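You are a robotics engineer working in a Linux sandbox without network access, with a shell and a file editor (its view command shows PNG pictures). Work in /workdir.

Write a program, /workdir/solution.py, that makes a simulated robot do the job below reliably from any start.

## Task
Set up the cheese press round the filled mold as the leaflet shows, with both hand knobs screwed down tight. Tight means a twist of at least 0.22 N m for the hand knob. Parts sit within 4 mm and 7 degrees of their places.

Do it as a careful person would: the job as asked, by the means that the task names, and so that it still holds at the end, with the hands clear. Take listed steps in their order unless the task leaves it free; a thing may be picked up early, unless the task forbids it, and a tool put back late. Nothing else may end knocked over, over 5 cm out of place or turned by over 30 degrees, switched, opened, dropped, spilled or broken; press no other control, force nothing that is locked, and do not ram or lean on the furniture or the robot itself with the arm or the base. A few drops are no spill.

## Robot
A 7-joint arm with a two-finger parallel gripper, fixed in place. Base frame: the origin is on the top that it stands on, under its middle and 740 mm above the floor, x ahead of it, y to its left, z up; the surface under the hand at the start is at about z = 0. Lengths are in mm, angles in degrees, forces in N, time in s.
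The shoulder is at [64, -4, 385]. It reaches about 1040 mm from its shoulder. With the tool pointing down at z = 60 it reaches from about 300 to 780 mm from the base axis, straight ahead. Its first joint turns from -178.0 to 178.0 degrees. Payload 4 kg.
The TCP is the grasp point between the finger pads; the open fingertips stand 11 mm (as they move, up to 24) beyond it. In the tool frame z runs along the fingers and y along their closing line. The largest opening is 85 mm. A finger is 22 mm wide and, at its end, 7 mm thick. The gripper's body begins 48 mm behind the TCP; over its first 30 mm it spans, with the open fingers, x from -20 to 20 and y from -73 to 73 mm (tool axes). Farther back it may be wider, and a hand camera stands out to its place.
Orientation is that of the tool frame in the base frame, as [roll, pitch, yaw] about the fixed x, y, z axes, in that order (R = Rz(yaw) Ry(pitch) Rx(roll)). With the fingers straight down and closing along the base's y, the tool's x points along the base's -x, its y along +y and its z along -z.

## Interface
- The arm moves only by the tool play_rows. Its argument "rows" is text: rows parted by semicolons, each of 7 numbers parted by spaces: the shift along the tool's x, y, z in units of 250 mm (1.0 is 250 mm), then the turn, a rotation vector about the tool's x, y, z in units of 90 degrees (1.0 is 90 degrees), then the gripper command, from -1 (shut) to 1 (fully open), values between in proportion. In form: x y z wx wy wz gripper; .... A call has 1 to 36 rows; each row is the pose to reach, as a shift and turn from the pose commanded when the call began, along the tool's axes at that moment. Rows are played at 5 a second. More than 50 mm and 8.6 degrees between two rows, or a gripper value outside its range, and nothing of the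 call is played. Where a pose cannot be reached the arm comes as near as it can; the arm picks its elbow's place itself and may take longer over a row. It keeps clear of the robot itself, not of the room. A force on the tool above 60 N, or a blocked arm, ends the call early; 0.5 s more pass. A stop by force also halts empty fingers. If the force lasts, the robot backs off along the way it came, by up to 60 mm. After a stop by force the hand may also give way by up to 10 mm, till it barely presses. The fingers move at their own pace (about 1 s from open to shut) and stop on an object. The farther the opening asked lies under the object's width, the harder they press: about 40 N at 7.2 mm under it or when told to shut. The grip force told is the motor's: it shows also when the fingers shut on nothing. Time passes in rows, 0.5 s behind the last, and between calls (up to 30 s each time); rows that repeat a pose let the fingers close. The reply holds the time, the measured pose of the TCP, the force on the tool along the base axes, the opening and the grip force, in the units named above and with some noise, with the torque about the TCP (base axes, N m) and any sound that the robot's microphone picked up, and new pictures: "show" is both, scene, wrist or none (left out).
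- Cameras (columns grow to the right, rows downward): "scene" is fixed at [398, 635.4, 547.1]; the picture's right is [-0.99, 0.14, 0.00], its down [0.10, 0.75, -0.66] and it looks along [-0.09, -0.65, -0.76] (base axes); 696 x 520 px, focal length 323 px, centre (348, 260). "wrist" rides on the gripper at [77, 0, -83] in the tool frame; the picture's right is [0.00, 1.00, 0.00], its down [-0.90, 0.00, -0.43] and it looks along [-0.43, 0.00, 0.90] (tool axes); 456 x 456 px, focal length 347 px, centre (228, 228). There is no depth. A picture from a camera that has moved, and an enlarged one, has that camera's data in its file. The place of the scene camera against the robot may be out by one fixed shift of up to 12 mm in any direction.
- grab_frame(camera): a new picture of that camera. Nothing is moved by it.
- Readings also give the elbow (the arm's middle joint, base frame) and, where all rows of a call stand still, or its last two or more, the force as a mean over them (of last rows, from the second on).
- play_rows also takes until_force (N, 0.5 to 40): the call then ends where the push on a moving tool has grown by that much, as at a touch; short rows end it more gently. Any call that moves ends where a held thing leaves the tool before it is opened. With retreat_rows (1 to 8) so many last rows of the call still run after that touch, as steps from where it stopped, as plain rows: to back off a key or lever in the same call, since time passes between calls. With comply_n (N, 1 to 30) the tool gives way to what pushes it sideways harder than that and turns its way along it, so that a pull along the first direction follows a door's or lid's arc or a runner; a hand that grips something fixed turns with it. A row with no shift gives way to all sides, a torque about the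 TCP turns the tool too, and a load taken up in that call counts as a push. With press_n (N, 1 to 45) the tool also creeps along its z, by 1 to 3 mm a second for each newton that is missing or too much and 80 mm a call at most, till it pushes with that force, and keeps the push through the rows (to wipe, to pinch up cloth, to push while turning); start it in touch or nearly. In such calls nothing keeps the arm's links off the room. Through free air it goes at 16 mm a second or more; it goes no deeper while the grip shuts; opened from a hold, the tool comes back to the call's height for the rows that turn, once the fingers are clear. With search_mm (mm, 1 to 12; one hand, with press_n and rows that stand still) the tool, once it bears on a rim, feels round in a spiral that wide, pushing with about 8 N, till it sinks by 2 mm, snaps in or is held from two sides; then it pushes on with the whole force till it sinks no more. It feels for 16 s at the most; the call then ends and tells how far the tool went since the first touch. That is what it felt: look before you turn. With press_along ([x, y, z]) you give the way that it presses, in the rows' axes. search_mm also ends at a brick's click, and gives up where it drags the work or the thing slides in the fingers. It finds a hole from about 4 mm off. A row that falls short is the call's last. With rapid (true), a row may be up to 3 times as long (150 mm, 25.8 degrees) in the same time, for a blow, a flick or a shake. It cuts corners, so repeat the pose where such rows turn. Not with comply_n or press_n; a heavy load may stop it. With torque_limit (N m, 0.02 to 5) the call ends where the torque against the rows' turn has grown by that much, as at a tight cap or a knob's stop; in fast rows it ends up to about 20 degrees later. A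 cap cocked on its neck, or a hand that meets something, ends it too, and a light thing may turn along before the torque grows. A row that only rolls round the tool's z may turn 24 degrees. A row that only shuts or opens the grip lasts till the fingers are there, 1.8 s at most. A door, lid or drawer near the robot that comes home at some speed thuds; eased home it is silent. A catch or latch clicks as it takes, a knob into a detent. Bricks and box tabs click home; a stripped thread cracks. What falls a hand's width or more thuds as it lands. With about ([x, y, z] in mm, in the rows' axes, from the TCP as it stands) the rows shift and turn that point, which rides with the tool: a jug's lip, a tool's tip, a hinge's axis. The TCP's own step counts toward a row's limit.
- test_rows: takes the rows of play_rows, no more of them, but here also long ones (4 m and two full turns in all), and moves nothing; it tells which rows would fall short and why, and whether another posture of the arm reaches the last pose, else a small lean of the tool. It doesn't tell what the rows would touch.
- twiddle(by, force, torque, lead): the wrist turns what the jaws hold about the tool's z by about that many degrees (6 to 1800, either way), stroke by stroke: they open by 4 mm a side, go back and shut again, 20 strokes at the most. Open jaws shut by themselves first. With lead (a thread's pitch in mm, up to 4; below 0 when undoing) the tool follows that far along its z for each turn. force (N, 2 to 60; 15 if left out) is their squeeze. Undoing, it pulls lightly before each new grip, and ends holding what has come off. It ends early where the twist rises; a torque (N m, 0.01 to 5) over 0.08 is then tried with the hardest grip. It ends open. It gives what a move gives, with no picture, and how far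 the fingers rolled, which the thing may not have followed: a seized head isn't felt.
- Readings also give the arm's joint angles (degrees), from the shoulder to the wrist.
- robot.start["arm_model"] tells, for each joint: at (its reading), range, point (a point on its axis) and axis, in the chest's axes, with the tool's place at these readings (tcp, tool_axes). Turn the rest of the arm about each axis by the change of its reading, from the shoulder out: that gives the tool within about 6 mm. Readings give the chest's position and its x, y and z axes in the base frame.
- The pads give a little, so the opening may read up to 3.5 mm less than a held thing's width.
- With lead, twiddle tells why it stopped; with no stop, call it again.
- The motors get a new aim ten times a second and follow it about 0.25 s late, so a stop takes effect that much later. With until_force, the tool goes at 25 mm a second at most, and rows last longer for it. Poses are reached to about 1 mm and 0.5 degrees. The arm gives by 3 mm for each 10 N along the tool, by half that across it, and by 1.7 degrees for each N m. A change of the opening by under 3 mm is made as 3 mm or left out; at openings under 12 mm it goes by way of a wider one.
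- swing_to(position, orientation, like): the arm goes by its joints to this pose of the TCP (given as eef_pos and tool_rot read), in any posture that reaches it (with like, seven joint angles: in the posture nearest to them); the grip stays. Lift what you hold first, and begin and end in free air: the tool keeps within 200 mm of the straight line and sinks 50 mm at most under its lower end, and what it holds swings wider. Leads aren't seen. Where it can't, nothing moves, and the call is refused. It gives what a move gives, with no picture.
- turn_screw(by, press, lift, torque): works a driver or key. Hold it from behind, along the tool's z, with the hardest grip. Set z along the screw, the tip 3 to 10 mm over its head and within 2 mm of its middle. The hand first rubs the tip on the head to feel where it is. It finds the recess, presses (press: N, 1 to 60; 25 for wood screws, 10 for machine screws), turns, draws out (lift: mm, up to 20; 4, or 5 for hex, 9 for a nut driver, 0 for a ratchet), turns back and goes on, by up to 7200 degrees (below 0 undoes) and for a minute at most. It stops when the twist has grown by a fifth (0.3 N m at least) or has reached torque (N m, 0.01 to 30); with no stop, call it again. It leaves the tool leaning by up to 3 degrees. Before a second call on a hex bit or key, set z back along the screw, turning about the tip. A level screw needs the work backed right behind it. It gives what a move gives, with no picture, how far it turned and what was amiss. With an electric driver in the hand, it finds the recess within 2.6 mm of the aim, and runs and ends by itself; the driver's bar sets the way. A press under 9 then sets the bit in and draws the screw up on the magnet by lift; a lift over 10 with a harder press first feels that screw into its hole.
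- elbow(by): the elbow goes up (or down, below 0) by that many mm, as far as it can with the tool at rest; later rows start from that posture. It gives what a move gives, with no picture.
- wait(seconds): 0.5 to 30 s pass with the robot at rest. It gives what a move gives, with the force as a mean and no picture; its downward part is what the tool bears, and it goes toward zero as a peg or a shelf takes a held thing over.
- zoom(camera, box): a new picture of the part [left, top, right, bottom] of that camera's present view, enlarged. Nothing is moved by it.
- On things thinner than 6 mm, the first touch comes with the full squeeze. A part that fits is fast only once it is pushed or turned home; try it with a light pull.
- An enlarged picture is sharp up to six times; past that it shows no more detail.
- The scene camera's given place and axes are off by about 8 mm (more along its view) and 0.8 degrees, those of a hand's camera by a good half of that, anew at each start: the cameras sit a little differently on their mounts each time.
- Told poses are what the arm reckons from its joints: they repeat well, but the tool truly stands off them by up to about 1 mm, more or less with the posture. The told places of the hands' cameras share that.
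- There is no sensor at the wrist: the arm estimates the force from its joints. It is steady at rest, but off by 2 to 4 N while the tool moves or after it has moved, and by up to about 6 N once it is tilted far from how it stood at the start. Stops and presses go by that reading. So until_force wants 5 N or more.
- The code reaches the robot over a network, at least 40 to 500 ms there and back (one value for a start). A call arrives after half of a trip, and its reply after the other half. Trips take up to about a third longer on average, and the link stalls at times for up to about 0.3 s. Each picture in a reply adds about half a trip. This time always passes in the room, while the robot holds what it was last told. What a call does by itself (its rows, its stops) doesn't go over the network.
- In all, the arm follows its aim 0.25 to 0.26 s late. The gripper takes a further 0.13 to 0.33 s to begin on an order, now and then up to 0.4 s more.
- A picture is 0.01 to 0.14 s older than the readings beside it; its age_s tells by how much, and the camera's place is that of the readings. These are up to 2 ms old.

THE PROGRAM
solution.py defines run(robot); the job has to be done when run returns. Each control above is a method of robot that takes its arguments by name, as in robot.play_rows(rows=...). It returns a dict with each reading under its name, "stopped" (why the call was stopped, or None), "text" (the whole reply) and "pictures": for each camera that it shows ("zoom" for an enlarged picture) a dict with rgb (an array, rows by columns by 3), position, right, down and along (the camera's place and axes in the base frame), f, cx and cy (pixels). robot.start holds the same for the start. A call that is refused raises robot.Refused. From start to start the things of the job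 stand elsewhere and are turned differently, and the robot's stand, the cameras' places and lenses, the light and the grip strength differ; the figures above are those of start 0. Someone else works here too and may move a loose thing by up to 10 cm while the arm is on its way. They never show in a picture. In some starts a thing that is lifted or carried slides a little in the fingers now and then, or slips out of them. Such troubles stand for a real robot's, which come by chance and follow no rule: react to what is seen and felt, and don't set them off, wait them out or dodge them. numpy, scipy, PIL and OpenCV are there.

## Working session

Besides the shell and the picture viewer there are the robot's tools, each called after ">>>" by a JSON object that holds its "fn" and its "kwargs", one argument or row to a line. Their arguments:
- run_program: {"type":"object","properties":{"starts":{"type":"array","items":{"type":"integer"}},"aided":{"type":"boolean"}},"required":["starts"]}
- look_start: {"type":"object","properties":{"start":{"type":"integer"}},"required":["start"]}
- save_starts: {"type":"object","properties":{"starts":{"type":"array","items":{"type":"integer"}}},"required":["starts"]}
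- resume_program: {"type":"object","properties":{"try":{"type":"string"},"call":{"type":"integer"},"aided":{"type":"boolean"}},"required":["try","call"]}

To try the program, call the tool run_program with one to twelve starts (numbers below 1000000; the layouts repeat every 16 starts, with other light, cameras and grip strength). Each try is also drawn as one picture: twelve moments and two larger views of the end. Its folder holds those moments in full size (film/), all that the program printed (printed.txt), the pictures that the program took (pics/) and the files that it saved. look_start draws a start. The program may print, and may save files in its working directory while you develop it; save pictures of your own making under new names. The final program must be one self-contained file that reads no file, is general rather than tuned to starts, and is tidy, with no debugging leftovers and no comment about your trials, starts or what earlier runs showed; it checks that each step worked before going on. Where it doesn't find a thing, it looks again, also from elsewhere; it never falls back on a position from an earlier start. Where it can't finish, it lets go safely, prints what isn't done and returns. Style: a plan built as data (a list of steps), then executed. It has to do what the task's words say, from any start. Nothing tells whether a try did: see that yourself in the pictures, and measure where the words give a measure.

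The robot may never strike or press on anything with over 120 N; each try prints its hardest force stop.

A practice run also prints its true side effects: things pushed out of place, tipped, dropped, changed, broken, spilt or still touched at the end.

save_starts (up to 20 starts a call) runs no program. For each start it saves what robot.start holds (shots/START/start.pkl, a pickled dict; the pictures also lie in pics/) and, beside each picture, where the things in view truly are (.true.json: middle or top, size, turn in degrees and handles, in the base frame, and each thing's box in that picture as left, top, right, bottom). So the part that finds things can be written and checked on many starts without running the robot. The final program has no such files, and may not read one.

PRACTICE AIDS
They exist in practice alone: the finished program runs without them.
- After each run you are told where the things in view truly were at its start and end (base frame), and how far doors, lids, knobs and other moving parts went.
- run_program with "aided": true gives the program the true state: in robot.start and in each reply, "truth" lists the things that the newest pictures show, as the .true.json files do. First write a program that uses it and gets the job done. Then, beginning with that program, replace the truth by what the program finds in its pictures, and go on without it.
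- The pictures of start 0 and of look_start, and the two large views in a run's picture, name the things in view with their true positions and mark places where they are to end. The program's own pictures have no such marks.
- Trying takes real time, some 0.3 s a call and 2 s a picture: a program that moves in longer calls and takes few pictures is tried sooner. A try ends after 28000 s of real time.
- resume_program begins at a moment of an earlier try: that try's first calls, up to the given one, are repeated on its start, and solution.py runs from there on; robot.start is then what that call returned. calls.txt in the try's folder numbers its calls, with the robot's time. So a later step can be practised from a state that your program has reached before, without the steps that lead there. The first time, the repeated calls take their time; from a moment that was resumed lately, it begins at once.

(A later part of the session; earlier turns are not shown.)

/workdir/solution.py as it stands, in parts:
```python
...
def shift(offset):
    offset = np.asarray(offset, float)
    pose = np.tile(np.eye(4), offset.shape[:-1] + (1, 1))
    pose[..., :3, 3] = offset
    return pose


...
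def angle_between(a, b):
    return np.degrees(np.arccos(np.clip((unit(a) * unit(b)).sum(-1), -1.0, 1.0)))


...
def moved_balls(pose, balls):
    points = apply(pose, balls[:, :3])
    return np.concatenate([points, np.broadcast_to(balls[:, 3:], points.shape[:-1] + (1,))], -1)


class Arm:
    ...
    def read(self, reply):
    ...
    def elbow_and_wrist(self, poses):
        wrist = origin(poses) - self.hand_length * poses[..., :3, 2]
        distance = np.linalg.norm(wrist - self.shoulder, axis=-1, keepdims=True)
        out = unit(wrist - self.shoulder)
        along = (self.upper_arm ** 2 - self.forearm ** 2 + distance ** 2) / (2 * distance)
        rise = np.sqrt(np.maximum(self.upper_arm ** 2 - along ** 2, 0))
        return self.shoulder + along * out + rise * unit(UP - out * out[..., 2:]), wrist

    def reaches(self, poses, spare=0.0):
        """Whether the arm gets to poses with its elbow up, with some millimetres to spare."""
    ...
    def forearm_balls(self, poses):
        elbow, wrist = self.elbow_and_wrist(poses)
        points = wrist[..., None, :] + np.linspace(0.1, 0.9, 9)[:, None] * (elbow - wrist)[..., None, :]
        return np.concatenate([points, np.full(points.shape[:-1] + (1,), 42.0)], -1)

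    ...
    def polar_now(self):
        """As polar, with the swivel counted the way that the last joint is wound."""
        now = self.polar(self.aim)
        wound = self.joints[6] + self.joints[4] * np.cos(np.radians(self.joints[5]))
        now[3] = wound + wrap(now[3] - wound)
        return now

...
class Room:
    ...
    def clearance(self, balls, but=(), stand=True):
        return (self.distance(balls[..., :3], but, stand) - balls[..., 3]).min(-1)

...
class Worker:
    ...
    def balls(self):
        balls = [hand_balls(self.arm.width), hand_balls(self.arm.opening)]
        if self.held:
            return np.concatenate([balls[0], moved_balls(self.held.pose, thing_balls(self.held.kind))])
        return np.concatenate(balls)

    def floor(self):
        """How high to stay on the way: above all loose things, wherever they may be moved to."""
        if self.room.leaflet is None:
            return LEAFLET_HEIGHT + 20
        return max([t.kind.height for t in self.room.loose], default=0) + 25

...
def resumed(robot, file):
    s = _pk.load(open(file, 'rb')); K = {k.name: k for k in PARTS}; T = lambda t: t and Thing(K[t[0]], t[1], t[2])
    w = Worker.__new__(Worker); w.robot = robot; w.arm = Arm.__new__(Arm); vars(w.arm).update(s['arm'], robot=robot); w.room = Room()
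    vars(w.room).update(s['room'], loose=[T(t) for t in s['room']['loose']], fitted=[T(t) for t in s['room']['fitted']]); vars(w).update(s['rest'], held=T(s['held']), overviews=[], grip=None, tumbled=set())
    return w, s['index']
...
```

View /tmp/a.png

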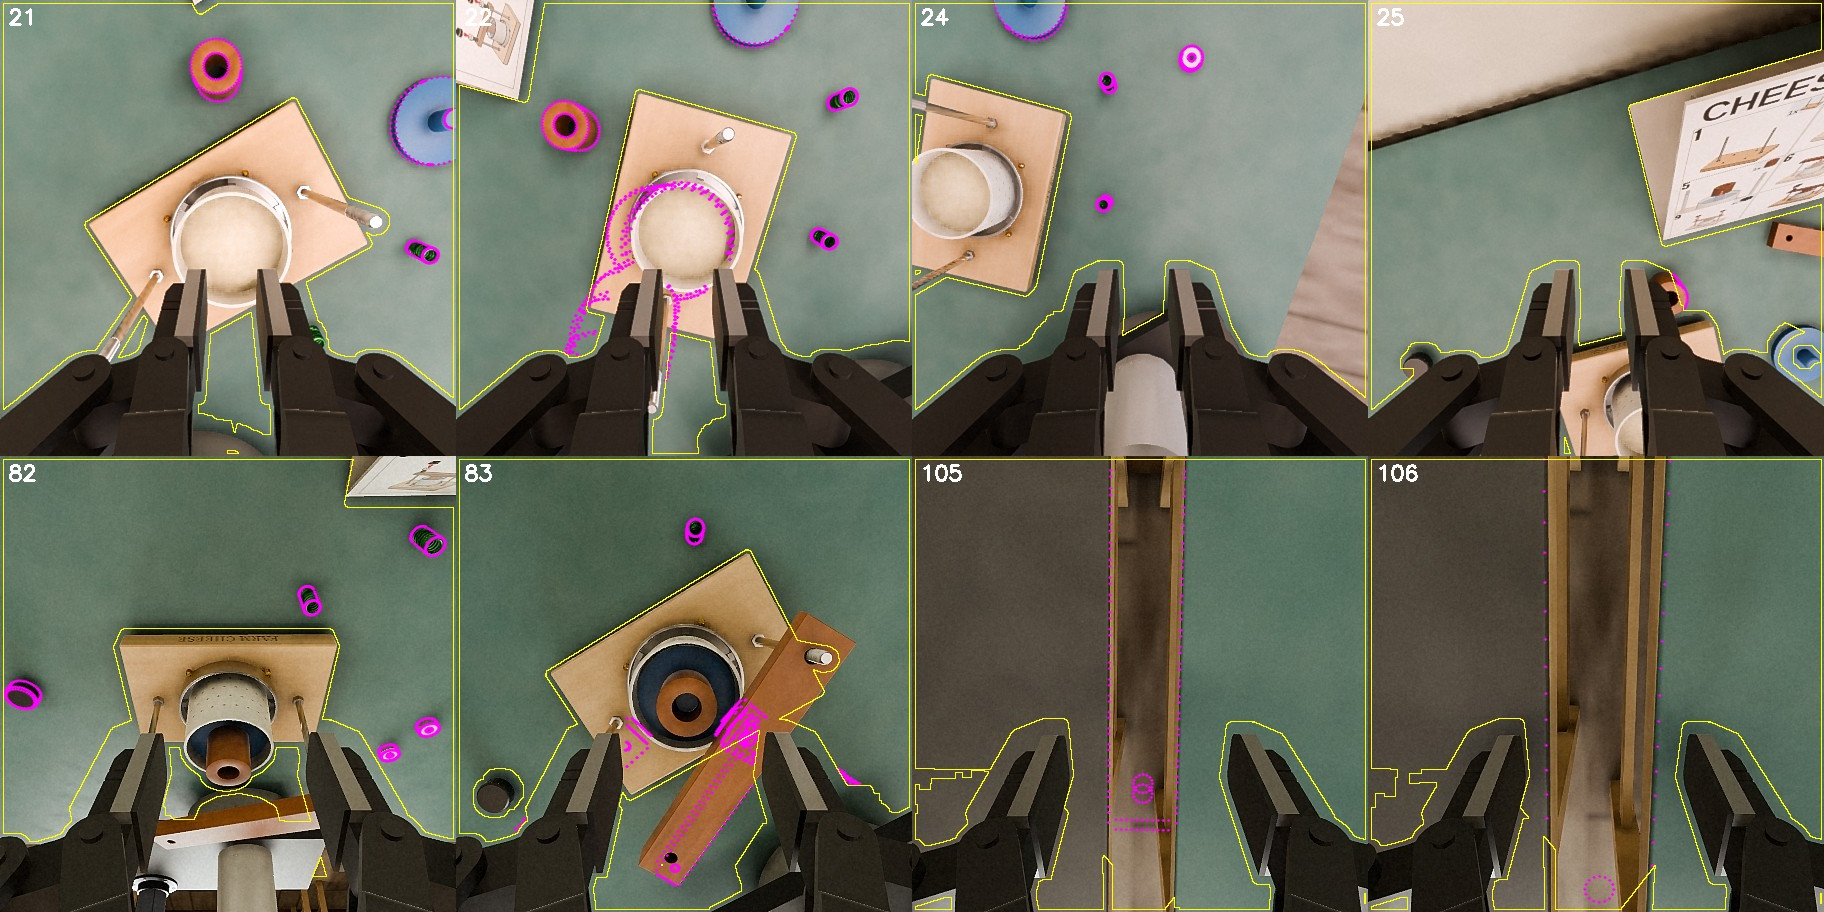

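```bash
cd /workdir/dev; cat t_pr.py | head -50; cat > t_stuck.py <<'EOF'
import sys,glob,os,pickle
os.chdir('/tmp'); exec(open('/workdir/solution.py').read())
d='/workdir/runs/024_start122'; f=sorted(glob.glob(d+'/state*.pkl'))[-2]; print(f)
class R: 
    class Refused(Exception): pass
w,i=resumed(R,f); a=w.arm
a.pose=shift([149.8,-259.4,391.9]); a.pose[:3,:3]=Rotation.from_euler('xyz',[-179.9,-14.9,-75.0],degrees=True).as_matrix(); a.aim=a.pose; a.joints=[-13.0,-21.6,38.2,124.0,22.0,60.9,-32.9]; a.width=a.opening=31.4
print(a.polar_now(), w.room.clearance(moved_balls(a.pose,w.balls())), w.room.clearance(a.forearm_balls(a.pose),stand=False), a.reaches(a.pose), w.floor())
for z in range(300,470,20):
    p=shift([0,0,z-391.9])@a.pose; e,wr=a.elbow_and_wrist(p); print(z,w.room.clearance(moved_balls(p,w.balls())).round(),a.reaches(p),np.linalg.norm(wr-a.shoulder).round(),angle_between(wr-e,p[:3,2]).round(), np.hypot(*(wr-a.shoulder)[:2]).round())
EOF
OMP_NUM_THREADS=1 python3 t_stuck.py
```

```text
exec(open('t_pan.py').read().split("if __name__=='__main__':\n    both")[0])
import re,time
from multiprocessing import Pool
INV={v.name:k for k,v in NM.items()}
def note(*a): pass
def pview(r,n,kind):
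    v=view(r,n); room=Room(); room.board=v.x['board']; room.leaflet=v.x['leaflet']; room.fitted=[Thing(KINDS[k],p) for k,p in v.x['fitted']]
    for h in room.stand_hulls()+room.rod_hulls()+room.backdrop_hulls()+[apply(t.pose,hull_points(kind)) for t in room.fitted if t.kind is kind]: v.cover(h)
    return v,room
def job(a):
    r,ns,kind=a; V=[pview(r,n,kind) for n in ns]; room=V[0][1]; V=[v[0] for v in V]; t0=time.time()
    if len(ns)==1: F=matches_on_press(V,kind,room.rests(kind,origin(room.board),180.))
    else:
        c=[Thing(KINDS[k],p).middle for k,p in V[0].x['loose'] if k==kind.name]; c=min(c,key=lambda p:np.linalg.norm(V[0].project(p[None])[0]-V[0].centre))
        F=matches_on_table(V,kind,c)+matches_on_press(V,kind,room.rests(kind,c,36.))
    f=likeliest(F); T=[t for v in V for t in v.x['truth'] if t['name']==INV[kind.name]]
    if not T: return '%s %s %s none true; %.2f'%(r,ns,kind.name[-6:],f.score)
    t=min(T,key=lambda t:np.linalg.norm(f.middle-t['centre'])); loc=apply(inverse(room.board),np.array([t['centre']]))[0]
    if abs(loc[0])>190 or abs(loc[1])>160 or loc[2]>150 or (loc[2]<kind.height/2+2 and len(ns)==2): return '%s %s %s off press; %.2f'%(r,ns,kind.name[-6:],f.score) if len(ns)==1 and f.score>.45 and np.linalg.norm(f.middle-t['centre'])>20 else None
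    return '%s %s %s true %s t%d got err %s t%.0f score %.2f %.0fs'%(r,ns,kind.name[-6:],loc.round(),t['tilt'],(f.middle-t['centre']).round(1),angle_between(f.pose[:3,2],UP),f.score,time.time()-t0)
if __name__=='__main__':
    J=[]
    for r in runs([int(a) for a in sys.argv[1:]]):
        L=open(rundir(r)+'/notes.log').read().split('\n'); R=recs(r); kind=None; c=0; last=None
        for l in L:
            m=re.search(r'LOST (.*) \[',l)
            if m: kind=KINDS[m.group(1)]; c=0
            if 'STEP' in l: kind=None
            m=re.match(r'\[\d+ c\d+ p(\d+)\] rests',l)
            if m and kind and c<3 and m.group(1)!=last:
                n=int(m.group(1)); c+=1; last=m.group(1); J.append((r,[n-1,n] if 'examine' in R[n]['by'] else [n],kind.name))
    def job2(a): return job((a[0],a[1],KINDS[a[2]]))
    for o in Pool(2).map(job2,J):
        if o: print(o)
/workdir/runs/024_start122/state250.pkl
[274.44 -70.88 391.9   -4.11  -0.97 -14.87] 140.3728799232565 497.140721643082 True 48.0
300 134.0 True 290.0 35.0 195.0
320 134.0 True 305.0 40.0 195.0
340 134.0 True 320.0 45.0 195.0
360 135.0 True 337.0 49.0 195.0
380 138.0 True 353.0 54.0 195.0
400 143.0 True 370.0 58.0 195.0
420 150.0 True 387.0 62.0 195.0
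440 159.0 True 404.0 66.0 195.0
460 170.0 True 422.0 70.0 195.0
```

```bash
cd /workdir/dev && cat clean.sh build.sh && sh clean.sh && wc -l src/*.py ../solution.py && cat src/a_head.py src/b_things.py
```

```text
#!/bin/sh
cd /workdir/dev; cat src/[a-z]_*.py | grep -v '^ *note(' > ../solution.py; python3 -m py_compile ../solution.py; rm -rf ../__pycache__
grep -n 'note(' ../solution.py; awk 'length > 120 {print FILENAME": "FNR": "length}' ../solution.py; wc -l ../solution.py; date
#!/bin/sh
cd /workdir/dev; cat src/[a-z]_*.py hooks.py "$@" > ../solution.py; python3 -m py_compile ../solution.py; rm -rf ../__pycache__; date
1866 ../solution.py
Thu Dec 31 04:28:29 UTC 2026
   103 src/a_head.py
   197 src/b_things.py
   399 src/c_vision.py
   241 src/d_arm.py
   167 src/e_room.py
   780 src/f_work.py
  1866 ../solution.py
  3753 total
"""Sets up the cheese press round the filled mold and screws both hand knobs tight.

The hand camera is calibrated on the press, the table is surveyed, and the steps of
PLAN are carried out in the leaflet's order. Lengths are in mm and angles in degrees;
a pose is a 4 x 4 matrix in the robot's base frame.
"""
from contextlib import suppress
from dataclasses import dataclass

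import cv2
import numpy as np
from scipy.spatial.transform import Rotation


class Setback(Exception):
    """Something went otherwise than meant; the step may be tried again."""


# ---------------------------------------------------------------- poses

UP = np.array([0.0, 0.0, 1.0])


def unit(v):
    return v / np.maximum(np.linalg.norm(v, axis=-1, keepdims=True), 1e-9)


def wrap(angle):
    return (angle + 180.0) % 360.0 - 180.0


def vec(x=0.0, y=0.0, z=0.0):
    return np.stack(np.broadcast_arrays(x, y, z), -1).astype(float)


def shift(offset):
    offset = np.asarray(offset, float)
    pose = np.tile(np.eye(4), offset.shape[:-1] + (1, 1))
    pose[..., :3, 3] = offset
    return pose


def turn(rotation_vector):
    v = np.asarray(rotation_vector, float)
    pose = shift(np.zeros(v.shape))
    matrices = Rotation.from_rotvec(v.reshape(-1, 3), degrees=True).as_matrix()
    pose[..., :3, :3] = matrices.reshape(v.shape + (3,))
    return pose


def nudge(six):
    return shift(six[:3]) @ turn(six[3:])


def inverse(pose):
    return np.linalg.inv(pose)


def origin(pose):
    return pose[..., :3, 3]


def apply(pose, points):
    return points @ np.swapaxes(pose[..., :3, :3], -1, -2) + origin(pose)[..., None, :]


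def rotation_vector(pose):
    return Rotation.from_matrix(pose[..., :3, :3]).as_rotvec(degrees=True)


def bearing(v):
    return np.degrees(np.arctan2(v[..., 1], v[..., 0]))


def angle_between(a, b):
    return np.degrees(np.arccos(np.clip((unit(a) * unit(b)).sum(-1), -1.0, 1.0)))


def righting(axis):
    """The least turn that sets an axis upright."""
    return turn(unit(np.cross(axis, UP)) * angle_between(axis, UP))


def grid(*ranges):
    return [g.ravel() for g in np.meshgrid(*ranges, indexing="ij")]


def span(half, step):
    return np.arange(-round(half / step), round(half / step) + 1) * float(step)


def corners(xs, ys, zs):
    return vec(*grid(xs, ys, zs))


FINGERS_DOWN = turn([180.0, 0.0, 0.0])


def stance(heading, lean=0.0):
    """Fingers down, the camera on the side of heading, the wrist leant towards it."""
    return turn(vec(z=heading)) @ turn(vec(y=lean)) @ FINGERS_DOWN


# ---------------------------------------------------------------- the things

@dataclass(frozen=True)
class Kind:
    """A thing's shape in its own frame: z up, the origin under its middle."""
    name: str
    colour: str
    height: float
    radius: float               # of a round body; half the width of a long one
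    body: tuple                 # the heights between which the main body lies
    half_length: float = 0.0    # of a long body
    circles: tuple = ()         # further edges, on its top or its foot: (x, z, radius)
    grip_width: float = 0.0
    grip_floor: float = 0.0     # the fingertips stay above this height
    grip_offset: float = 0.0    # from the axis to the wall, for things held by their wall
    hollow: float = 0.0         # the height of the floor inside its wall
    tilts: tuple = ()           # in which it may lie after a fall; without 180, its ends are alike


ROD_OFFSET, ROD_RADIUS, ROD_TOP, BOARD_TOP = 90.0, 4.0, 217.0, 32.0

BOARD = Kind("press base", "wood", BOARD_TOP, 85.0, (9.4, 30.6), half_length=125.0)
PAN = Kind("whey pan", "steel", 20.0, 62.3, (0.0, 20.0),
           grip_width=3.8, grip_floor=5.5, grip_offset=60.5, hollow=2.0)
MOLD = Kind("filled mold", "cream", 78.0, 50.2, (0.0, 78.0), circles=((0, 78.0, 47.0),),
            grip_width=4.5, grip_floor=57.0, grip_offset=48.2, hollow=50.0)
FOLLOWER = Kind("follower", "blue", 38.0, 45.0, (0.0, 12.0), circles=((0, 38.0, 9.0),),
                grip_width=22.0, grip_floor=14.5)
PUSHER = Kind("pusher block", "brown", 46.0, 24.0, (0.0, 46.0), circles=((0, 46.0, 11.8), (0, 0.0, 11.8)),
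              grip_width=48.0, grip_floor=20.0, tilts=(90,))
BAR = Kind("pressure bar", "brown", 18.0, 18.0, (0.0, 18.0), half_length=110.0,
           circles=((-ROD_OFFSET, 18.0, 5.0), (ROD_OFFSET, 18.0, 5.0)),
           grip_width=36.0, grip_floor=2.5)
SPRING = Kind("spring", "green", 34.0, 8.5, (0.0, 34.0), grip_width=17.0, grip_floor=12.0, tilts=(90,))
COLLAR = Kind("thrust collar", "white", 11.0, 14.0, (0.0, 11.0), circles=((0, 11.0, 4.5), (0, 0.0, 4.5)),
              grip_width=28.0, grip_floor=2.0, tilts=(90,))
KNOB = Kind("hand knob", "black", 23.0, 19.9, (8.5, 21.0), circles=((0, 23.0, 17.9), (0, 0.0, 4.7)),
            grip_width=39.5, grip_floor=6.0, tilts=(39, 90, 180))
HUB = Kind("knob's hub", "black", KNOB.body[0], 9.5, (0.0, KNOB.body[0]))

LEAFLET_WIDTH, LEAFLET_DEPTH, LEAFLET_HEIGHT, LEAFLET_LEAN = 420.0, 195.0, 266.0, 27.0


@dataclass(eq=False)
class Thing:
    kind: Kind
    pose: np.ndarray
    score: float = 0.0

    @property
    def middle(self):
        return apply(self.pose, vec(z=[self.kind.height / 2]))[0]

    @property
    def tilt(self):
        """The nearest of the tilts in which it can rest."""
        now = angle_between(self.pose[:3, 2], UP)
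        return min((0, *self.kind.tilts), key=lambda tilt: abs(tilt - now))

    @property
    def bottom(self):
        return apply(self.pose, hull_points(self.kind))[:, 2].min()

    @property
    def standing(self):
        """Whether it stands upright on the table."""
        return angle_between(self.pose[:3, 2], UP) < 0.1 and self.bottom < 5

    @property
    def heading(self):
        return bearing(self.pose[:3, 1]) - 90


@dataclass
class Edges:
    """Sample points on a shape's edges, as seen from one eye point."""
    points: np.ndarray
    tangents: np.ndarray
    seen: np.ndarray
    outer: np.ndarray           # on the silhouette


def join(pieces):
    columns = [[p[0], np.broadcast_to(p[1], p[0].shape),
                np.broadcast_to(p[2], len(p[0])), np.broadcast_to(p[3], len(p[0]))]
               for p in pieces]
    return Edges(*(np.concatenate(column) for column in zip(*columns)))


def spokes(count):
    angles = np.arange(count) * 2 * np.pi / count
    return vec(np.cos(angles), np.sin(angles))


def circle_edge(eye, x, z, radius):
    out = spokes(16 if radius < 8 else 32)
    return out * radius + [x, 0, z], np.cross(UP, out), (eye[2] > z) == (z > 0), False


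def flank_edges(eye, x, radius, low, high):
    """The two lines along which an upright cylinder's side turns out of sight."""
    distance = np.hypot(eye[0] - x, eye[1])
    angles, heights = grid(np.array([-1, 1]) * np.arccos(min(radius / distance, 1.0))
                           + np.arctan2(eye[1], eye[0] - x), np.linspace(low, high, 10)[1:-1])
    points = vec(x + radius * np.cos(angles), radius * np.sin(angles), heights)
    return points, UP, distance - radius > 0.15 * abs(eye[2] - high)


def drum_edges(kind, eye):
    low, high = kind.body
    out = spokes(48)
    side = out @ eye > kind.radius
    pieces = [(out * kind.radius + [0, 0, z], np.cross(UP, out), side | cap, side != cap)
              for z, cap in ((low, eye[2] < low), (high, eye[2] > high))]
    return pieces + [flank_edges(eye, 0.0, kind.radius, low, high) + (True,)]


def knob_edges(kind, eye):
    """The body's edges, and the hub's where the body doesn't hide them."""
    pieces, low = drum_edges(kind, eye), kind.body[0]
    for points, tangents, seen, outer in drum_edges(HUB, eye):
        crossing = points + (eye - points) * (low - points[:, 2:]) / (eye[2] - points[:, 2:] + 1e-9)
        beside = np.hypot(crossing[:, 0], crossing[:, 1]) > kind.radius
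        pieces.append((points, tangents, seen & (beside | (eye[2] < low)), outer & beside))
    return pieces


def bead_edges(kind, eye):
    """The outer side of a rolled rim."""
    out, thickness = spokes(72), kind.radius - kind.grip_offset
    core, along = out * kind.grip_offset + [0, 0, kind.height - thickness], np.cross(UP, out)
    return [(core + thickness * unit(np.cross(along, eye - core)), along, True, True)]


def box_edges(kind, eye):
    low, high = kind.body
    pieces = []
    for out in spokes(4):
        along = np.cross(UP, out)
        depth, length = (np.abs(v[:2]) @ [kind.half_length, kind.radius] for v in (out, along))
        line = out * depth + np.linspace(4 - length, length - 4, 8 + int(length / 6))[:, None] * along
        side = out @ eye > depth
        for z, cap in ((low, eye[2] < low), (high, eye[2] > high)):
            pieces.append((line + [0, 0, z], along, side | cap, side != cap))
    return pieces


def outline(kind):
    """The function that gives a thing's edges for an eye point in the thing's frame."""
    def edges(eye):
        body = {BAR: box_edges, BOARD: box_edges, PAN: bead_edges, KNOB: knob_edges}.get(kind, drum_edges)
        return join(body(kind, eye) + [circle_edge(eye, *circle) for circle in kind.circles])
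    return edges


def press_outline(bare_from):
    """The board's silhouette and the rods' ends, which are bare above the given heights."""
    def edges(eye):
        pieces = [(p, t, seen & outer, outer) for p, t, seen, outer in box_edges(BOARD, eye)]
        for x, low in bare_from.items():
            low = min(max(low, ROD_TOP - 32), ROD_TOP - 4)
            pieces.append(circle_edge(eye, x, ROD_TOP, 3.0))
            pieces.append(flank_edges(eye, x, ROD_RADIUS, low, ROD_TOP - 3) + (False,))
        return join(pieces)
    return edges


def mismatch(first, second):
    """How far apart two poses of a thing put its corners."""
    points = hull_points(first.kind)
    return np.linalg.norm(apply(first.pose, points) - apply(second.pose, points), axis=1).max()


def hull_points(kind):
    """Points whose convex hull holds the thing."""
    if kind.half_length:
        return corners([-kind.half_length, kind.half_length], [-kind.radius, kind.radius],
                       [0, kind.height])
    ring = spokes(16) * kind.radius
    foot = spokes(16) * HUB.radius if kind is KNOB else ring
    top = ring * (0.25 if kind is FOLLOWER else 1.0)
    return np.concatenate([foot, ring + kind.body[0] * UP, ring + kind.body[1] * UP, top + kind.height * UP])


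def rest_headings(kind, tilt):
    """Enough headings to tell all ways apart in which a thing lies in a tilt, and their spacing."""
    step = 6.0 if kind.half_length else 15.0 if tilt % 180 else 360.0
    return np.arange(0, 360 if kind is KNOB else 180, step), step % 360


def resting(kind, place, heading=0.0, tilt=0.0):
    """The pose of a thing on the table with its middle over a place, tilted towards a heading."""
    pose = turn(vec(y=tilt)) @ shift(-kind.height / 2 * UP)
    lowest = apply(pose, hull_points(kind))[..., 2].min(-1)
    return shift(vec(place[..., 0], place[..., 1], -lowest)) @ turn(vec(z=heading)) @ pose
```

```bash
cd /workdir/dev && cat src/c_vision.py
```

```text
# ---------------------------------------------------------------- seeing

# Ranges of log(red / green), log(blue / green) and log(green), each less the table's.
COLOURS = {
    "table": ((-0.16, 0.11), (-0.11, 0.11), (-1.35, 9.0)),
    "wood": ((0.24, 0.80), (-0.7, 0.03), (-0.6, 9.0)),
    "steel": ((0.11, 0.52), (-0.22, 0.22), (-0.9, 9.0)),
    "cream": ((0.12, 0.46), (-0.38, 0.2), (-0.1, 9.0)),
    "white": ((0.10, 0.40), (-0.1, 0.2), (-0.15, 9.0)),
    "black": ((0.10, 0.55), (-0.25, 0.25), (-9.0, -0.15)),
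    "dark": ((-0.10, 0.55), (-0.30, 0.30), (-9.0, -1.25)),
    "blue": ((-9.0, 0.10), (0.17, 9.0), (-9.0, 9.0)),
    "green": ((-9.0, 0.05), (-9.0, -0.15), (-9.0, 9.0)),
    "brown": ((0.40, 9.0), (-9.0, 0.0), (-9.0, 0.3)),
}


def camera_pose(picture):
    pose = shift(picture["position"])
    axes = np.stack([picture["right"], picture["down"], picture["along"]], 1)
    pose[:3, :3] = Rotation.from_matrix(axes).as_matrix()
    return pose


def sample(image, pixels, outside=0.0):
    flat = np.asarray(pixels, np.float32).reshape(-1, pixels.shape[-2], 2)
    values = cv2.remap(image, flat, None, cv2.INTER_LINEAR, borderValue=outside)
    return values.reshape(pixels.shape[:-1] + image.shape[2:])


class View:
    """A picture with its camera, its colours and the pixels that known things cover."""

    def __init__(self, picture, mount=np.eye(4)):
        self.camera = camera_pose(picture) @ mount
        self.focal = picture["f"]
        self.centre = np.array([picture["cx"], picture["cy"]]) - 0.5
        self.rgb = cv2.GaussianBlur(picture["rgb"].astype(np.float32), (0, 0), 0.8)
        red, green, blue = np.log(self.rgb + 4).transpose(2, 0, 1)
        tone = np.stack([red - green, blue - green, green], -1)
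        table = (np.abs(tone[..., 0] + 0.22) < 0.15) & (np.abs(tone[..., 1] + 0.14) < 0.14)
        usual = np.float32([-0.18, -0.15, 4.65])
        self.tone = tone - (np.median(tone[table], 0) if table.mean() > 0.02 else usual)
        self.clear = np.ones(green.shape, np.float32)
        self.clear[:3] = self.clear[-3:] = self.clear[:, :3] = self.clear[:, -3:] = 0
        self.maps = {}

    @property
    def eye(self):
        return origin(self.camera)

    def project(self, points, camera=None):
        camera = self.camera if camera is None else camera
        local = (points - origin(camera)) @ camera[:3, :3]
        return local[..., :2] / np.maximum(local[..., 2:], 1.0) * self.focal + self.centre

    def on_plane(self, pixel, height):
        ray = self.camera[:3, :3] @ np.append((pixel - self.centre) / self.focal, 1.0)
        return self.eye + ray * (height - self.eye[2]) / min(ray[2], -1e-3)

    def scale(self, point):
        """Pixels to the millimetre at a point."""
        return self.focal / max((point - self.eye) @ self.camera[:3, 2], 30.0)

    def hull_mask(self, points, margin):
        mask = np.zeros_like(self.clear)
        points = points[(points - self.eye) @ self.camera[:3, 2] > 10]
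        if len(points) > 2:
            hull = cv2.convexHull(np.round(self.project(points)).astype(np.int32))
            cv2.fillConvexPoly(mask, hull, 1)
            cv2.polylines(mask, [hull], True, 1, max(2 * margin, 1))
        return mask

    def cover(self, points, margin=3):
        """Leaves out the pixels in the hull of some points."""
        self.clear *= 1 - self.hull_mask(points, margin)

    def cover_dark(self, points, margin):
        """Leaves out the dark pixels in the hull of some points."""
        dark = cv2.morphologyEx(np.float32(self.tone[..., 2] < -0.45), cv2.MORPH_CLOSE, np.ones((15, 15)))
        self.clear *= 1 - self.hull_mask(points, margin) * cv2.dilate(dark, np.ones((2 * margin + 1,) * 2))

    def keep_only(self, points):
        """Leaves out the pixels outside the hull of some points."""
        self.clear *= self.hull_mask(points, 0)

    def colour(self, name):
        """How well each pixel has a colour, from 0 to 1."""
        if name not in self.maps:
            low, high = np.float32(COLOURS[name]).T
            depth = np.minimum(self.tone - low, high - self.tone) / np.float32([0.06, 0.06, 0.2])
            self.maps[name] = np.clip(depth.min(-1) + 0.5, 0, 1)
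            if name == "green":
                self.maps[name] = filled_blobs(self.maps[name])
            if name == "black":     # its upright faces mirror the table's colour
                self.maps[name] = np.maximum(self.maps[name], self.colour("dark"))
        return self.maps[name]

    def chart(self, image, frame, xs, ys):
        """A map of the picture laid on a frame's x-y plane; not-a-number where it is unseen."""
        pixels = self.project(apply(frame, vec(*np.meshgrid(xs, ys))))
        return np.where(sample(self.clear, pixels) > 0.5, sample(image, pixels), np.nan)


def filled_blobs(image):
    """Closes the gaps between a spring's coils."""
    mask = cv2.morphologyEx(np.uint8(image > 0.5), cv2.MORPH_CLOSE, np.ones((5, 5), np.uint8))
    filled = np.zeros(image.shape, np.float32)
    for contour in cv2.findContours(mask, cv2.RETR_EXTERNAL, cv2.CHAIN_APPROX_SIMPLE)[0]:
        cv2.fillConvexPoly(filled, cv2.convexHull(contour), 1.0)
    return cv2.GaussianBlur(filled, (0, 0), 0.8)


def trace(view, edges_of, pose, camera=None):
    """A shape's edges with their pixels and their outward normals in a picture."""
    camera = view.camera if camera is None else camera
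    edges = edges_of(origin(inverse(pose) @ camera))
    pixels = view.project(apply(pose, edges.points), camera)
    ahead = view.project(apply(pose, edges.points + 0.1 * edges.tangents), camera)
    normals = unit(ahead - pixels)[:, ::-1] * [1, -1]
    inward = ((pixels - pixels[edges.outer].mean(0)) * normals).sum(1) < 0
    return edges, pixels, np.where(inward[:, None], -normals, normals)


def scan(view, kind, poses, offsets, band, on_table):
    """The best of some poses, each tried at all offsets, by the colours at its silhouette."""
    own, table = view.colour(kind.colour), view.colour("table")
    best = Thing(kind, poses[0], -1.0)
    for pose in poses:
        edges, _, normals = trace(view, outline(kind), pose)
        pixels = view.project(apply(pose, edges.points[edges.outer]) + offsets[:, None])
        step = normals[edges.outer] * max(2.3, band * view.scale(origin(pose)))
        inner, outer = pixels - step, pixels + step
        beyond = 1 - sample(own, outer)
        if on_table:
            beyond = np.maximum(0.6 * beyond, sample(table, outer))
        seen = sample(view.clear, inner) * sample(view.clear, outer)
        least = (0.6 if on_table else 0.25) * seen.shape[1]
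        scores = (seen * sample(own, inner) * beyond).sum(1) / np.maximum(seen.sum(1), least)
        ranks = scores - 1e-4 * np.linalg.norm(offsets, axis=1)
        k = np.argmax(ranks)
        if ranks[k] > best.score:
            best = Thing(kind, shift(offsets[k]) @ pose, ranks[k])
    return best


def nearest_edges(image, pixels, normals, reach):
    """How far along each normal the plainest edge lies, and how strong it is."""
    steps = span(reach + 1, 0.5)
    line = pixels[:, None] + steps[:, None] * normals[:, None]
    sideways = (normals[:, ::-1] * [1, -1])[:, None]
    profile = sum(sample(image, line + s * sideways) for s in (-1.2, 0, 1.2)) / 3
    profile = profile.reshape(len(pixels), len(steps), -1)
    slope = np.linalg.norm(profile[:, 2:] - profile[:, :-2], axis=2)
    before, here, after = slope[:, :-2], slope[:, 1:-1], slope[:, 2:]
    steps = steps[2:-2]
    peaks = here * ((here >= before) & (here >= after))
    pick = np.arange(len(pixels)), np.argmax(peaks * np.exp(-(steps / reach) ** 2), 1)
    curve = np.minimum((before - 2 * here + after)[pick], -1e-6)
    return steps[pick[1]] + np.clip((before - after)[pick] / curve, -1, 1) / 4, peaks[pick]


def fit(views, edges_of, pose, frame, spread, reaches, mount_spread=(0,) * 6, by_colour=None):
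    """Draws a shape's edges onto those of the pictures.

    The pose may shift and turn in the given frame, and the camera on its mount, each by about
    its spread. Gives the pose, the mount's correction and the share of the edges that agree.
    """
    spread = np.array([*spread, *mount_spread], float)
    free = np.flatnonzero(spread)
    images = [v.rgb if by_colour is None else 100 * v.colour(by_colour) for v in views]
    relative = inverse(frame) @ pose

    def traces(x):
        moved = frame @ nudge(x[:6]) @ relative
        return [trace(v, edges_of, moved, v.camera @ nudge(x[6:])) for v in views]

    x = np.zeros(12)
    for reach in reaches:
        now = traces(x)
        found = [nearest_edges(image, *t[1:], reach) for image, t in zip(images, now)]
        gaps, strengths = np.concatenate(found, 1)
        seen = np.concatenate([t[0].seen * sample(v.clear, t[1]) for v, t in zip(views, now)])
        weights = seen * np.clip((strengths - 2.5) / 8, 0, 1)
        slopes = np.stack([np.concatenate([((m[1] - t[1]) * t[2]).sum(1) / 0.01 for m, t in
                                           zip(traces(x + 0.01 * np.eye(12)[k]), now)])
                           for k in free], 1)
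        step, width = np.zeros(len(free)), max(reach / 3, 0.6)
        for _ in range(8):
            trust = weights / (1 + ((gaps - slopes @ step) / width) ** 2) ** 2 / width ** 2
            step = np.linalg.solve(slopes.T @ (trust[:, None] * slopes) + np.diag(spread[free] ** -2),
                                   slopes.T @ (trust * gaps) - x[free] / spread[free] ** 2)
        x[free] += step
    agree = (weights > 0.2) & (np.abs(gaps - slopes @ step) < (1.2 if by_colour is None else 2.5))
    share = agree.sum() / max((seen > 0.5).sum(), 20)
    return frame @ nudge(x[:6]) @ relative, nudge(x[6:]), share


def fit_thing(views, thing, frame, spread, reach):
    """A thing's pose to a fraction of a pixel; reach is how far off it may be."""
    pixels = max(reach * views[0].scale(thing.middle), 2.5)
    pose, _, share = fit(views, outline(thing.kind), thing.pose, frame, spread,
                         np.geomspace(pixels, 2.0, 5),
                         by_colour="green" if thing.kind is SPRING else None)
    return Thing(thing.kind, pose, share)


def fit_on_table(views, thing, reach):
    """As fit_thing, for a thing that rests on something level."""
    turning = 0.0 if thing.tilt in (0, 180) and thing.kind is not BAR else reach if thing.kind is BAR else 4 * reach
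    return fit_thing(views, thing, shift(thing.middle), (reach, reach, 0.35, 0, 0, turning), reach)


def distinct(things, count, gap):
    """The best few of some guesses at a thing that differ by more than a gap."""
    picked = []
    for thing in sorted(things, key=lambda t: -t.score):
        if len(picked) < count and all(mismatch(thing, other) > gap for other in picked):
            picked.append(thing)
    return picked


def edge_scan(view, kind, poses, offsets, count):
    """Of some poses, each tried at all offsets, the few whose edges lie best on the picture's."""
    image = 100 * view.colour(kind.colour) if kind is SPRING else view.rgb
    found = []
    for pose in poses:
        edges, _, normals = trace(view, outline(kind), pose)
        pixels = view.project(apply(pose, edges.points[edges.seen]) + offsets[:, None])
        step = 1.5 * normals[edges.seen]
        contrast = (sample(image, pixels + step) - sample(image, pixels - step)).reshape(*pixels.shape[:2], -1)
        seen = sample(view.clear, pixels)
        strength = np.clip((np.linalg.norm(contrast, axis=2) - 4) / 20, 0, 1)
        scores = (seen * strength).sum(1) / np.maximum(seen.sum(1), 0.25 * seen.shape[1])
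        found += [Thing(kind, shift(offsets[k]) @ pose, scores[k]) for k in np.argsort(-scores)[:12]]
    return distinct(found, count, 3.0)


def colour_share(view, thing):
    """How much of a thing's silhouette has the thing's colour just inside it."""
    edges, pixels, normals = trace(view, outline(thing.kind), thing.pose)
    inner = (pixels - normals * max(1.5, 1.5 * view.scale(thing.middle)))[edges.outer]
    seen = sample(view.clear, inner)
    return (seen * sample(view.colour(thing.kind.colour), inner)).sum() / max(seen.sum(), 8)


def find_in_fingers(view, held):
    """A held thing's pose. It may have slid down and sagged or, less likely, been pushed askew."""
    kind, expected = held.kind, view.tool @ held.pose
    pivot = view.tool @ shift([0, 0, fingertip(kind.grip_width) - 8])
    loose = 1.0 * (kind is BAR or kind.grip_offset > 0)
    plain = 1.0 * (kind is not SPRING)      # the ends of a coil are too uneven to show more than a slide
    sags = np.arange(0, 14, 1.5) * np.sign(held.pose[1, 3]) if kind.grip_offset else np.zeros(1)
    sagged, swung = (pivot @ turn(vec(*grid(*turns))) @ inverse(pivot) @ expected
                     for turns in ((sags, [0]), (sags[::3], span(15, 2.5))))
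    guesses = [Thing(kind, expected)] + edge_scan(view, kind, sagged, vec(z=np.arange(-25, 9, 0.75)), 4)
    if plain:
        x, z = grid(span(10, 0.75), np.arange(-9, 25, 0.75))
        guesses += edge_scan(view, kind, swung, vec(x, 0, z) @ view.tool[:3, :3].T, 4)
    found = [fit_thing([view], guess, pivot, (plain, 0.5 * plain, 1.5, plain + loose, 1.5 * plain, loose), 1.5)
             for guess in guesses]
    ranks = []
    for thing in found:
        change = inverse(pivot) @ thing.pose @ inverse(expected) @ pivot
        colours = scan(view, kind, [thing.pose], np.zeros((1, 3)), 1.5, False).score
        thing.score = np.sqrt(thing.score * max(colours, 0))
        ranks.append(thing.score - 0.025 * abs(change[0, 3]) - 0.003 * abs(change[2, 3])
                     - 0.008 * abs(rotation_vector(change)[1]) - 0.08 * (thing is not found[0]))
    return found[np.argmax(ranks)]


def match_on_table(view, kind, place, radius, tilt=0):
    """The likeliest pose of a thing that rests on the table within a radius of a place."""
    coarse = min(6.0, kind.radius / 3)
    headings, step = rest_headings(kind, tilt)
    poses = resting(kind, place, headings, tilt)
    rough = scan(view, kind, poses, vec(*grid(*[span(radius, coarse)] * 2)), coarse, True)
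    poses = resting(kind, rough.middle, rough.heading + np.unique(span(0.75, 0.25) * step), tilt)
    return scan(view, kind, poses, vec(*grid(*[span(7.5, 1.5)] * 2)), 7.0 if kind is BOARD else 2.2, True)


def verified(views, thing, propped=False):
    """A thing fitted to all pictures that show its place, scored by its edges and its colours there."""
    points = apply(thing.pose, hull_points(thing.kind))
    shown = np.array([sample(v.clear, v.project(points)).mean() for v in views])
    views = [v for v, share in zip(views, shown) if share >= min(0.6, shown.max())]
    if propped:
        turning = 3.0 if thing.kind is BAR else 12.0 * (thing.tilt % 180 > 0)
        thing = fit_thing(views, thing, shift(thing.middle), (4, 4, 2, 3, 3, turning), 6.0)
    thing = fit_on_table(views, thing, 3.0)
    offsets = vec(*grid(*[span(1.5, 1.5)] * 2))
    colours = np.mean([scan(v, thing.kind, [thing.pose], offsets, 2.2, True).score for v in views])
    return Thing(thing.kind, thing.pose, np.sqrt(max(thing.score * colours, 0)))


def end_for_end(thing):
    """A lying thing turned round about the middle of its body."""
    pivot = shift(apply(thing.pose, vec(z=[np.mean(thing.kind.body)]))[0])
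    return Thing(thing.kind, pivot @ turn([0, 0, 180]) @ inverse(pivot) @ thing.pose)


def matches_on_table(views, kind, place):
    """A fallen thing near a place, in each way that it may lie on the table."""
    guesses = [match_on_table(view, kind, place, 30, tilt) for tilt in (0, *kind.tilts) for view in views]
    guesses += [end_for_end(t) for t in guesses if kind is KNOB and t.tilt == 90]
    return [verified(views, t) for t in guesses]


def matches_on_press(views, kind, rests):
    """A fallen thing in the likeliest of some rests on the press, given as poses with their offsets."""
    guesses = []
    for view in views:
        band = min(6.0, kind.radius / 3)
        found = [scan(view, kind, [pose], offsets, band, False) for pose, offsets in rests]
        for tilt in (0, *kind.tilts):
            guesses += distinct([t for t in found if t.tilt == tilt], 2 if tilt else 5, band)
    guesses += [end_for_end(t) for t in guesses if kind is KNOB and t.tilt == 90]
    return [verified(views, t, propped=True) for t in guesses]


def likeliest(things):
    """The best match for a fallen thing; of two that are about as good, the one in the commoner rest."""
    note("rests", [(t.tilt, int(t.standing), int(t.bottom), round(float(t.score), 2)) for t in sorted(things, key=lambda t: -t.score)[:5]])
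    return max(things, key=lambda t: t.score + 0.03 * (t.tilt == 0) + 0.04 * t.standing - 0.05 * (t.tilt % 90 > 0))


def sightings(view, kind, least=0.45, tilts=()):
    """All things of a kind that a picture shows on the table, the plainest first."""
    mask = np.uint8(view.colour(kind.colour) * view.clear > 0.5)
    mask = cv2.morphologyEx(mask, cv2.MORPH_CLOSE, np.ones((3, 3), np.uint8))
    _, _, stats, centres = cv2.connectedComponentsWithStats(mask)
    size = max(kind.half_length, kind.radius)
    found = []
    for area, centre in zip(stats[1:, cv2.CC_STAT_AREA], centres[1:]):
        place = view.on_plane(centre, sum(kind.body) / 2)
        slant = unit(view.eye - place)[2]
        share = area / view.scale(place) ** 2 / (np.pi * size * kind.radius) / slant
        if 0.25 < share < 12 and slant > 0.3 and np.hypot(*place[:2]) < 1200:
            found += [match_on_table(view, kind, place, 0.5 * size + 10 * min(share, 6), tilt)
                      for tilt in (0, *tilts)]
    return sorted((t for t in found if t.score > least), key=lambda t: -t.score)


def shows_gone(view, thing):
    """Whether a picture shows bare table where a thing is thought to be."""
    points = apply(thing.pose, hull_points(thing.kind))
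    pixels = view.project(points + 0.25 * (thing.middle - points))
    return (sample(view.clear, pixels) * sample(view.colour("table"), pixels)).mean() > 0.6


def towards_lug(view, pan):
    """The pan's pose with x towards one of its six lugs, which show where its floor is not smooth."""
    angles = np.radians(np.arange(0, 360, 1.5))
    ring = vec(np.cos(angles), np.sin(angles))
    pixels = view.project(apply(pan.pose, np.stack([ring * r + z * UP for r, z in
                                                    ((53, 4), (54.5, 6), (56, 8), (57.5, 9))])))
    shade = sample(np.ascontiguousarray(view.tone[..., 2]), pixels)
    rough = np.abs(2 * shade - np.roll(shade, 4, 1) - np.roll(shade, -4, 1))
    seen = sample(view.clear, pixels)
    seen = seen * np.roll(seen, 4, 1) * np.roll(seen, -4, 1)
    rough = np.minimum(rough, 0.3)
    rough = (rough - (rough * seen).sum() / max(seen.sum(), 1)) * seen
    return pan.pose @ turn(vec(z=np.degrees(np.angle((rough * np.exp(6j * angles)).sum())) / 6))


def table_charts(views, frame, xs, ys, colour):
    """For each cell of the table, the most that any picture shows of a colour there."""
    return np.fmax.reduce([v.chart(v.colour(colour), frame, xs, ys) for v in views])


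def find_wall(views, board):
    """How far the table is seen to go on behind the board."""
    xs, ys = span(600, 10), np.arange(0, 800, 5.0)
    rows = (table_charts(views, board, xs, ys, "table") > 0.7).sum(1) > 8
    return ys[rows].max() if rows.any() else 0.0


def find_leaflet(views, board):
    """The frame at the middle of the leaflet's foot: paper behind it, table before and beside."""
    cell, half = 5.0, LEAFLET_WIDTH / 2
    xs, ys = span(900, cell), span(700, cell)
    paper, table = (np.nan_to_num(table_charts(views, board, xs, ys, colour))
                    for colour in ("white", "table"))
    paper = np.float32(paper * (1 - table))
    x, y = np.meshgrid(span(260, cell), span(80, cell))
    best = 0.0, None
    for heading in span(15, 1.5):
        u, v = apply(turn([0, 0, -heading]), vec(x, y))[..., :2].transpose(2, 0, 1)
        strips = ((paper, (np.abs(u) < half) & (v > 0) & (v < 15)),
                  (table, (np.abs(u) < half) & (v < 0) & (v > -15)),
                  (table, (np.abs(np.abs(u) - half - 15) < 15) & (np.abs(v) < 15)))
        score = np.prod([cv2.filter2D(np.float32(image), -1, np.float32(strip / strip.sum()))
                         for image, strip in strips], 0)
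        row, column = np.unravel_index(np.argmax(score), score.shape)
        if score[row, column] > best[0]:
            best = score[row, column], board @ nudge([xs[column], ys[row], 0, 0, 0, heading])
    return best
```

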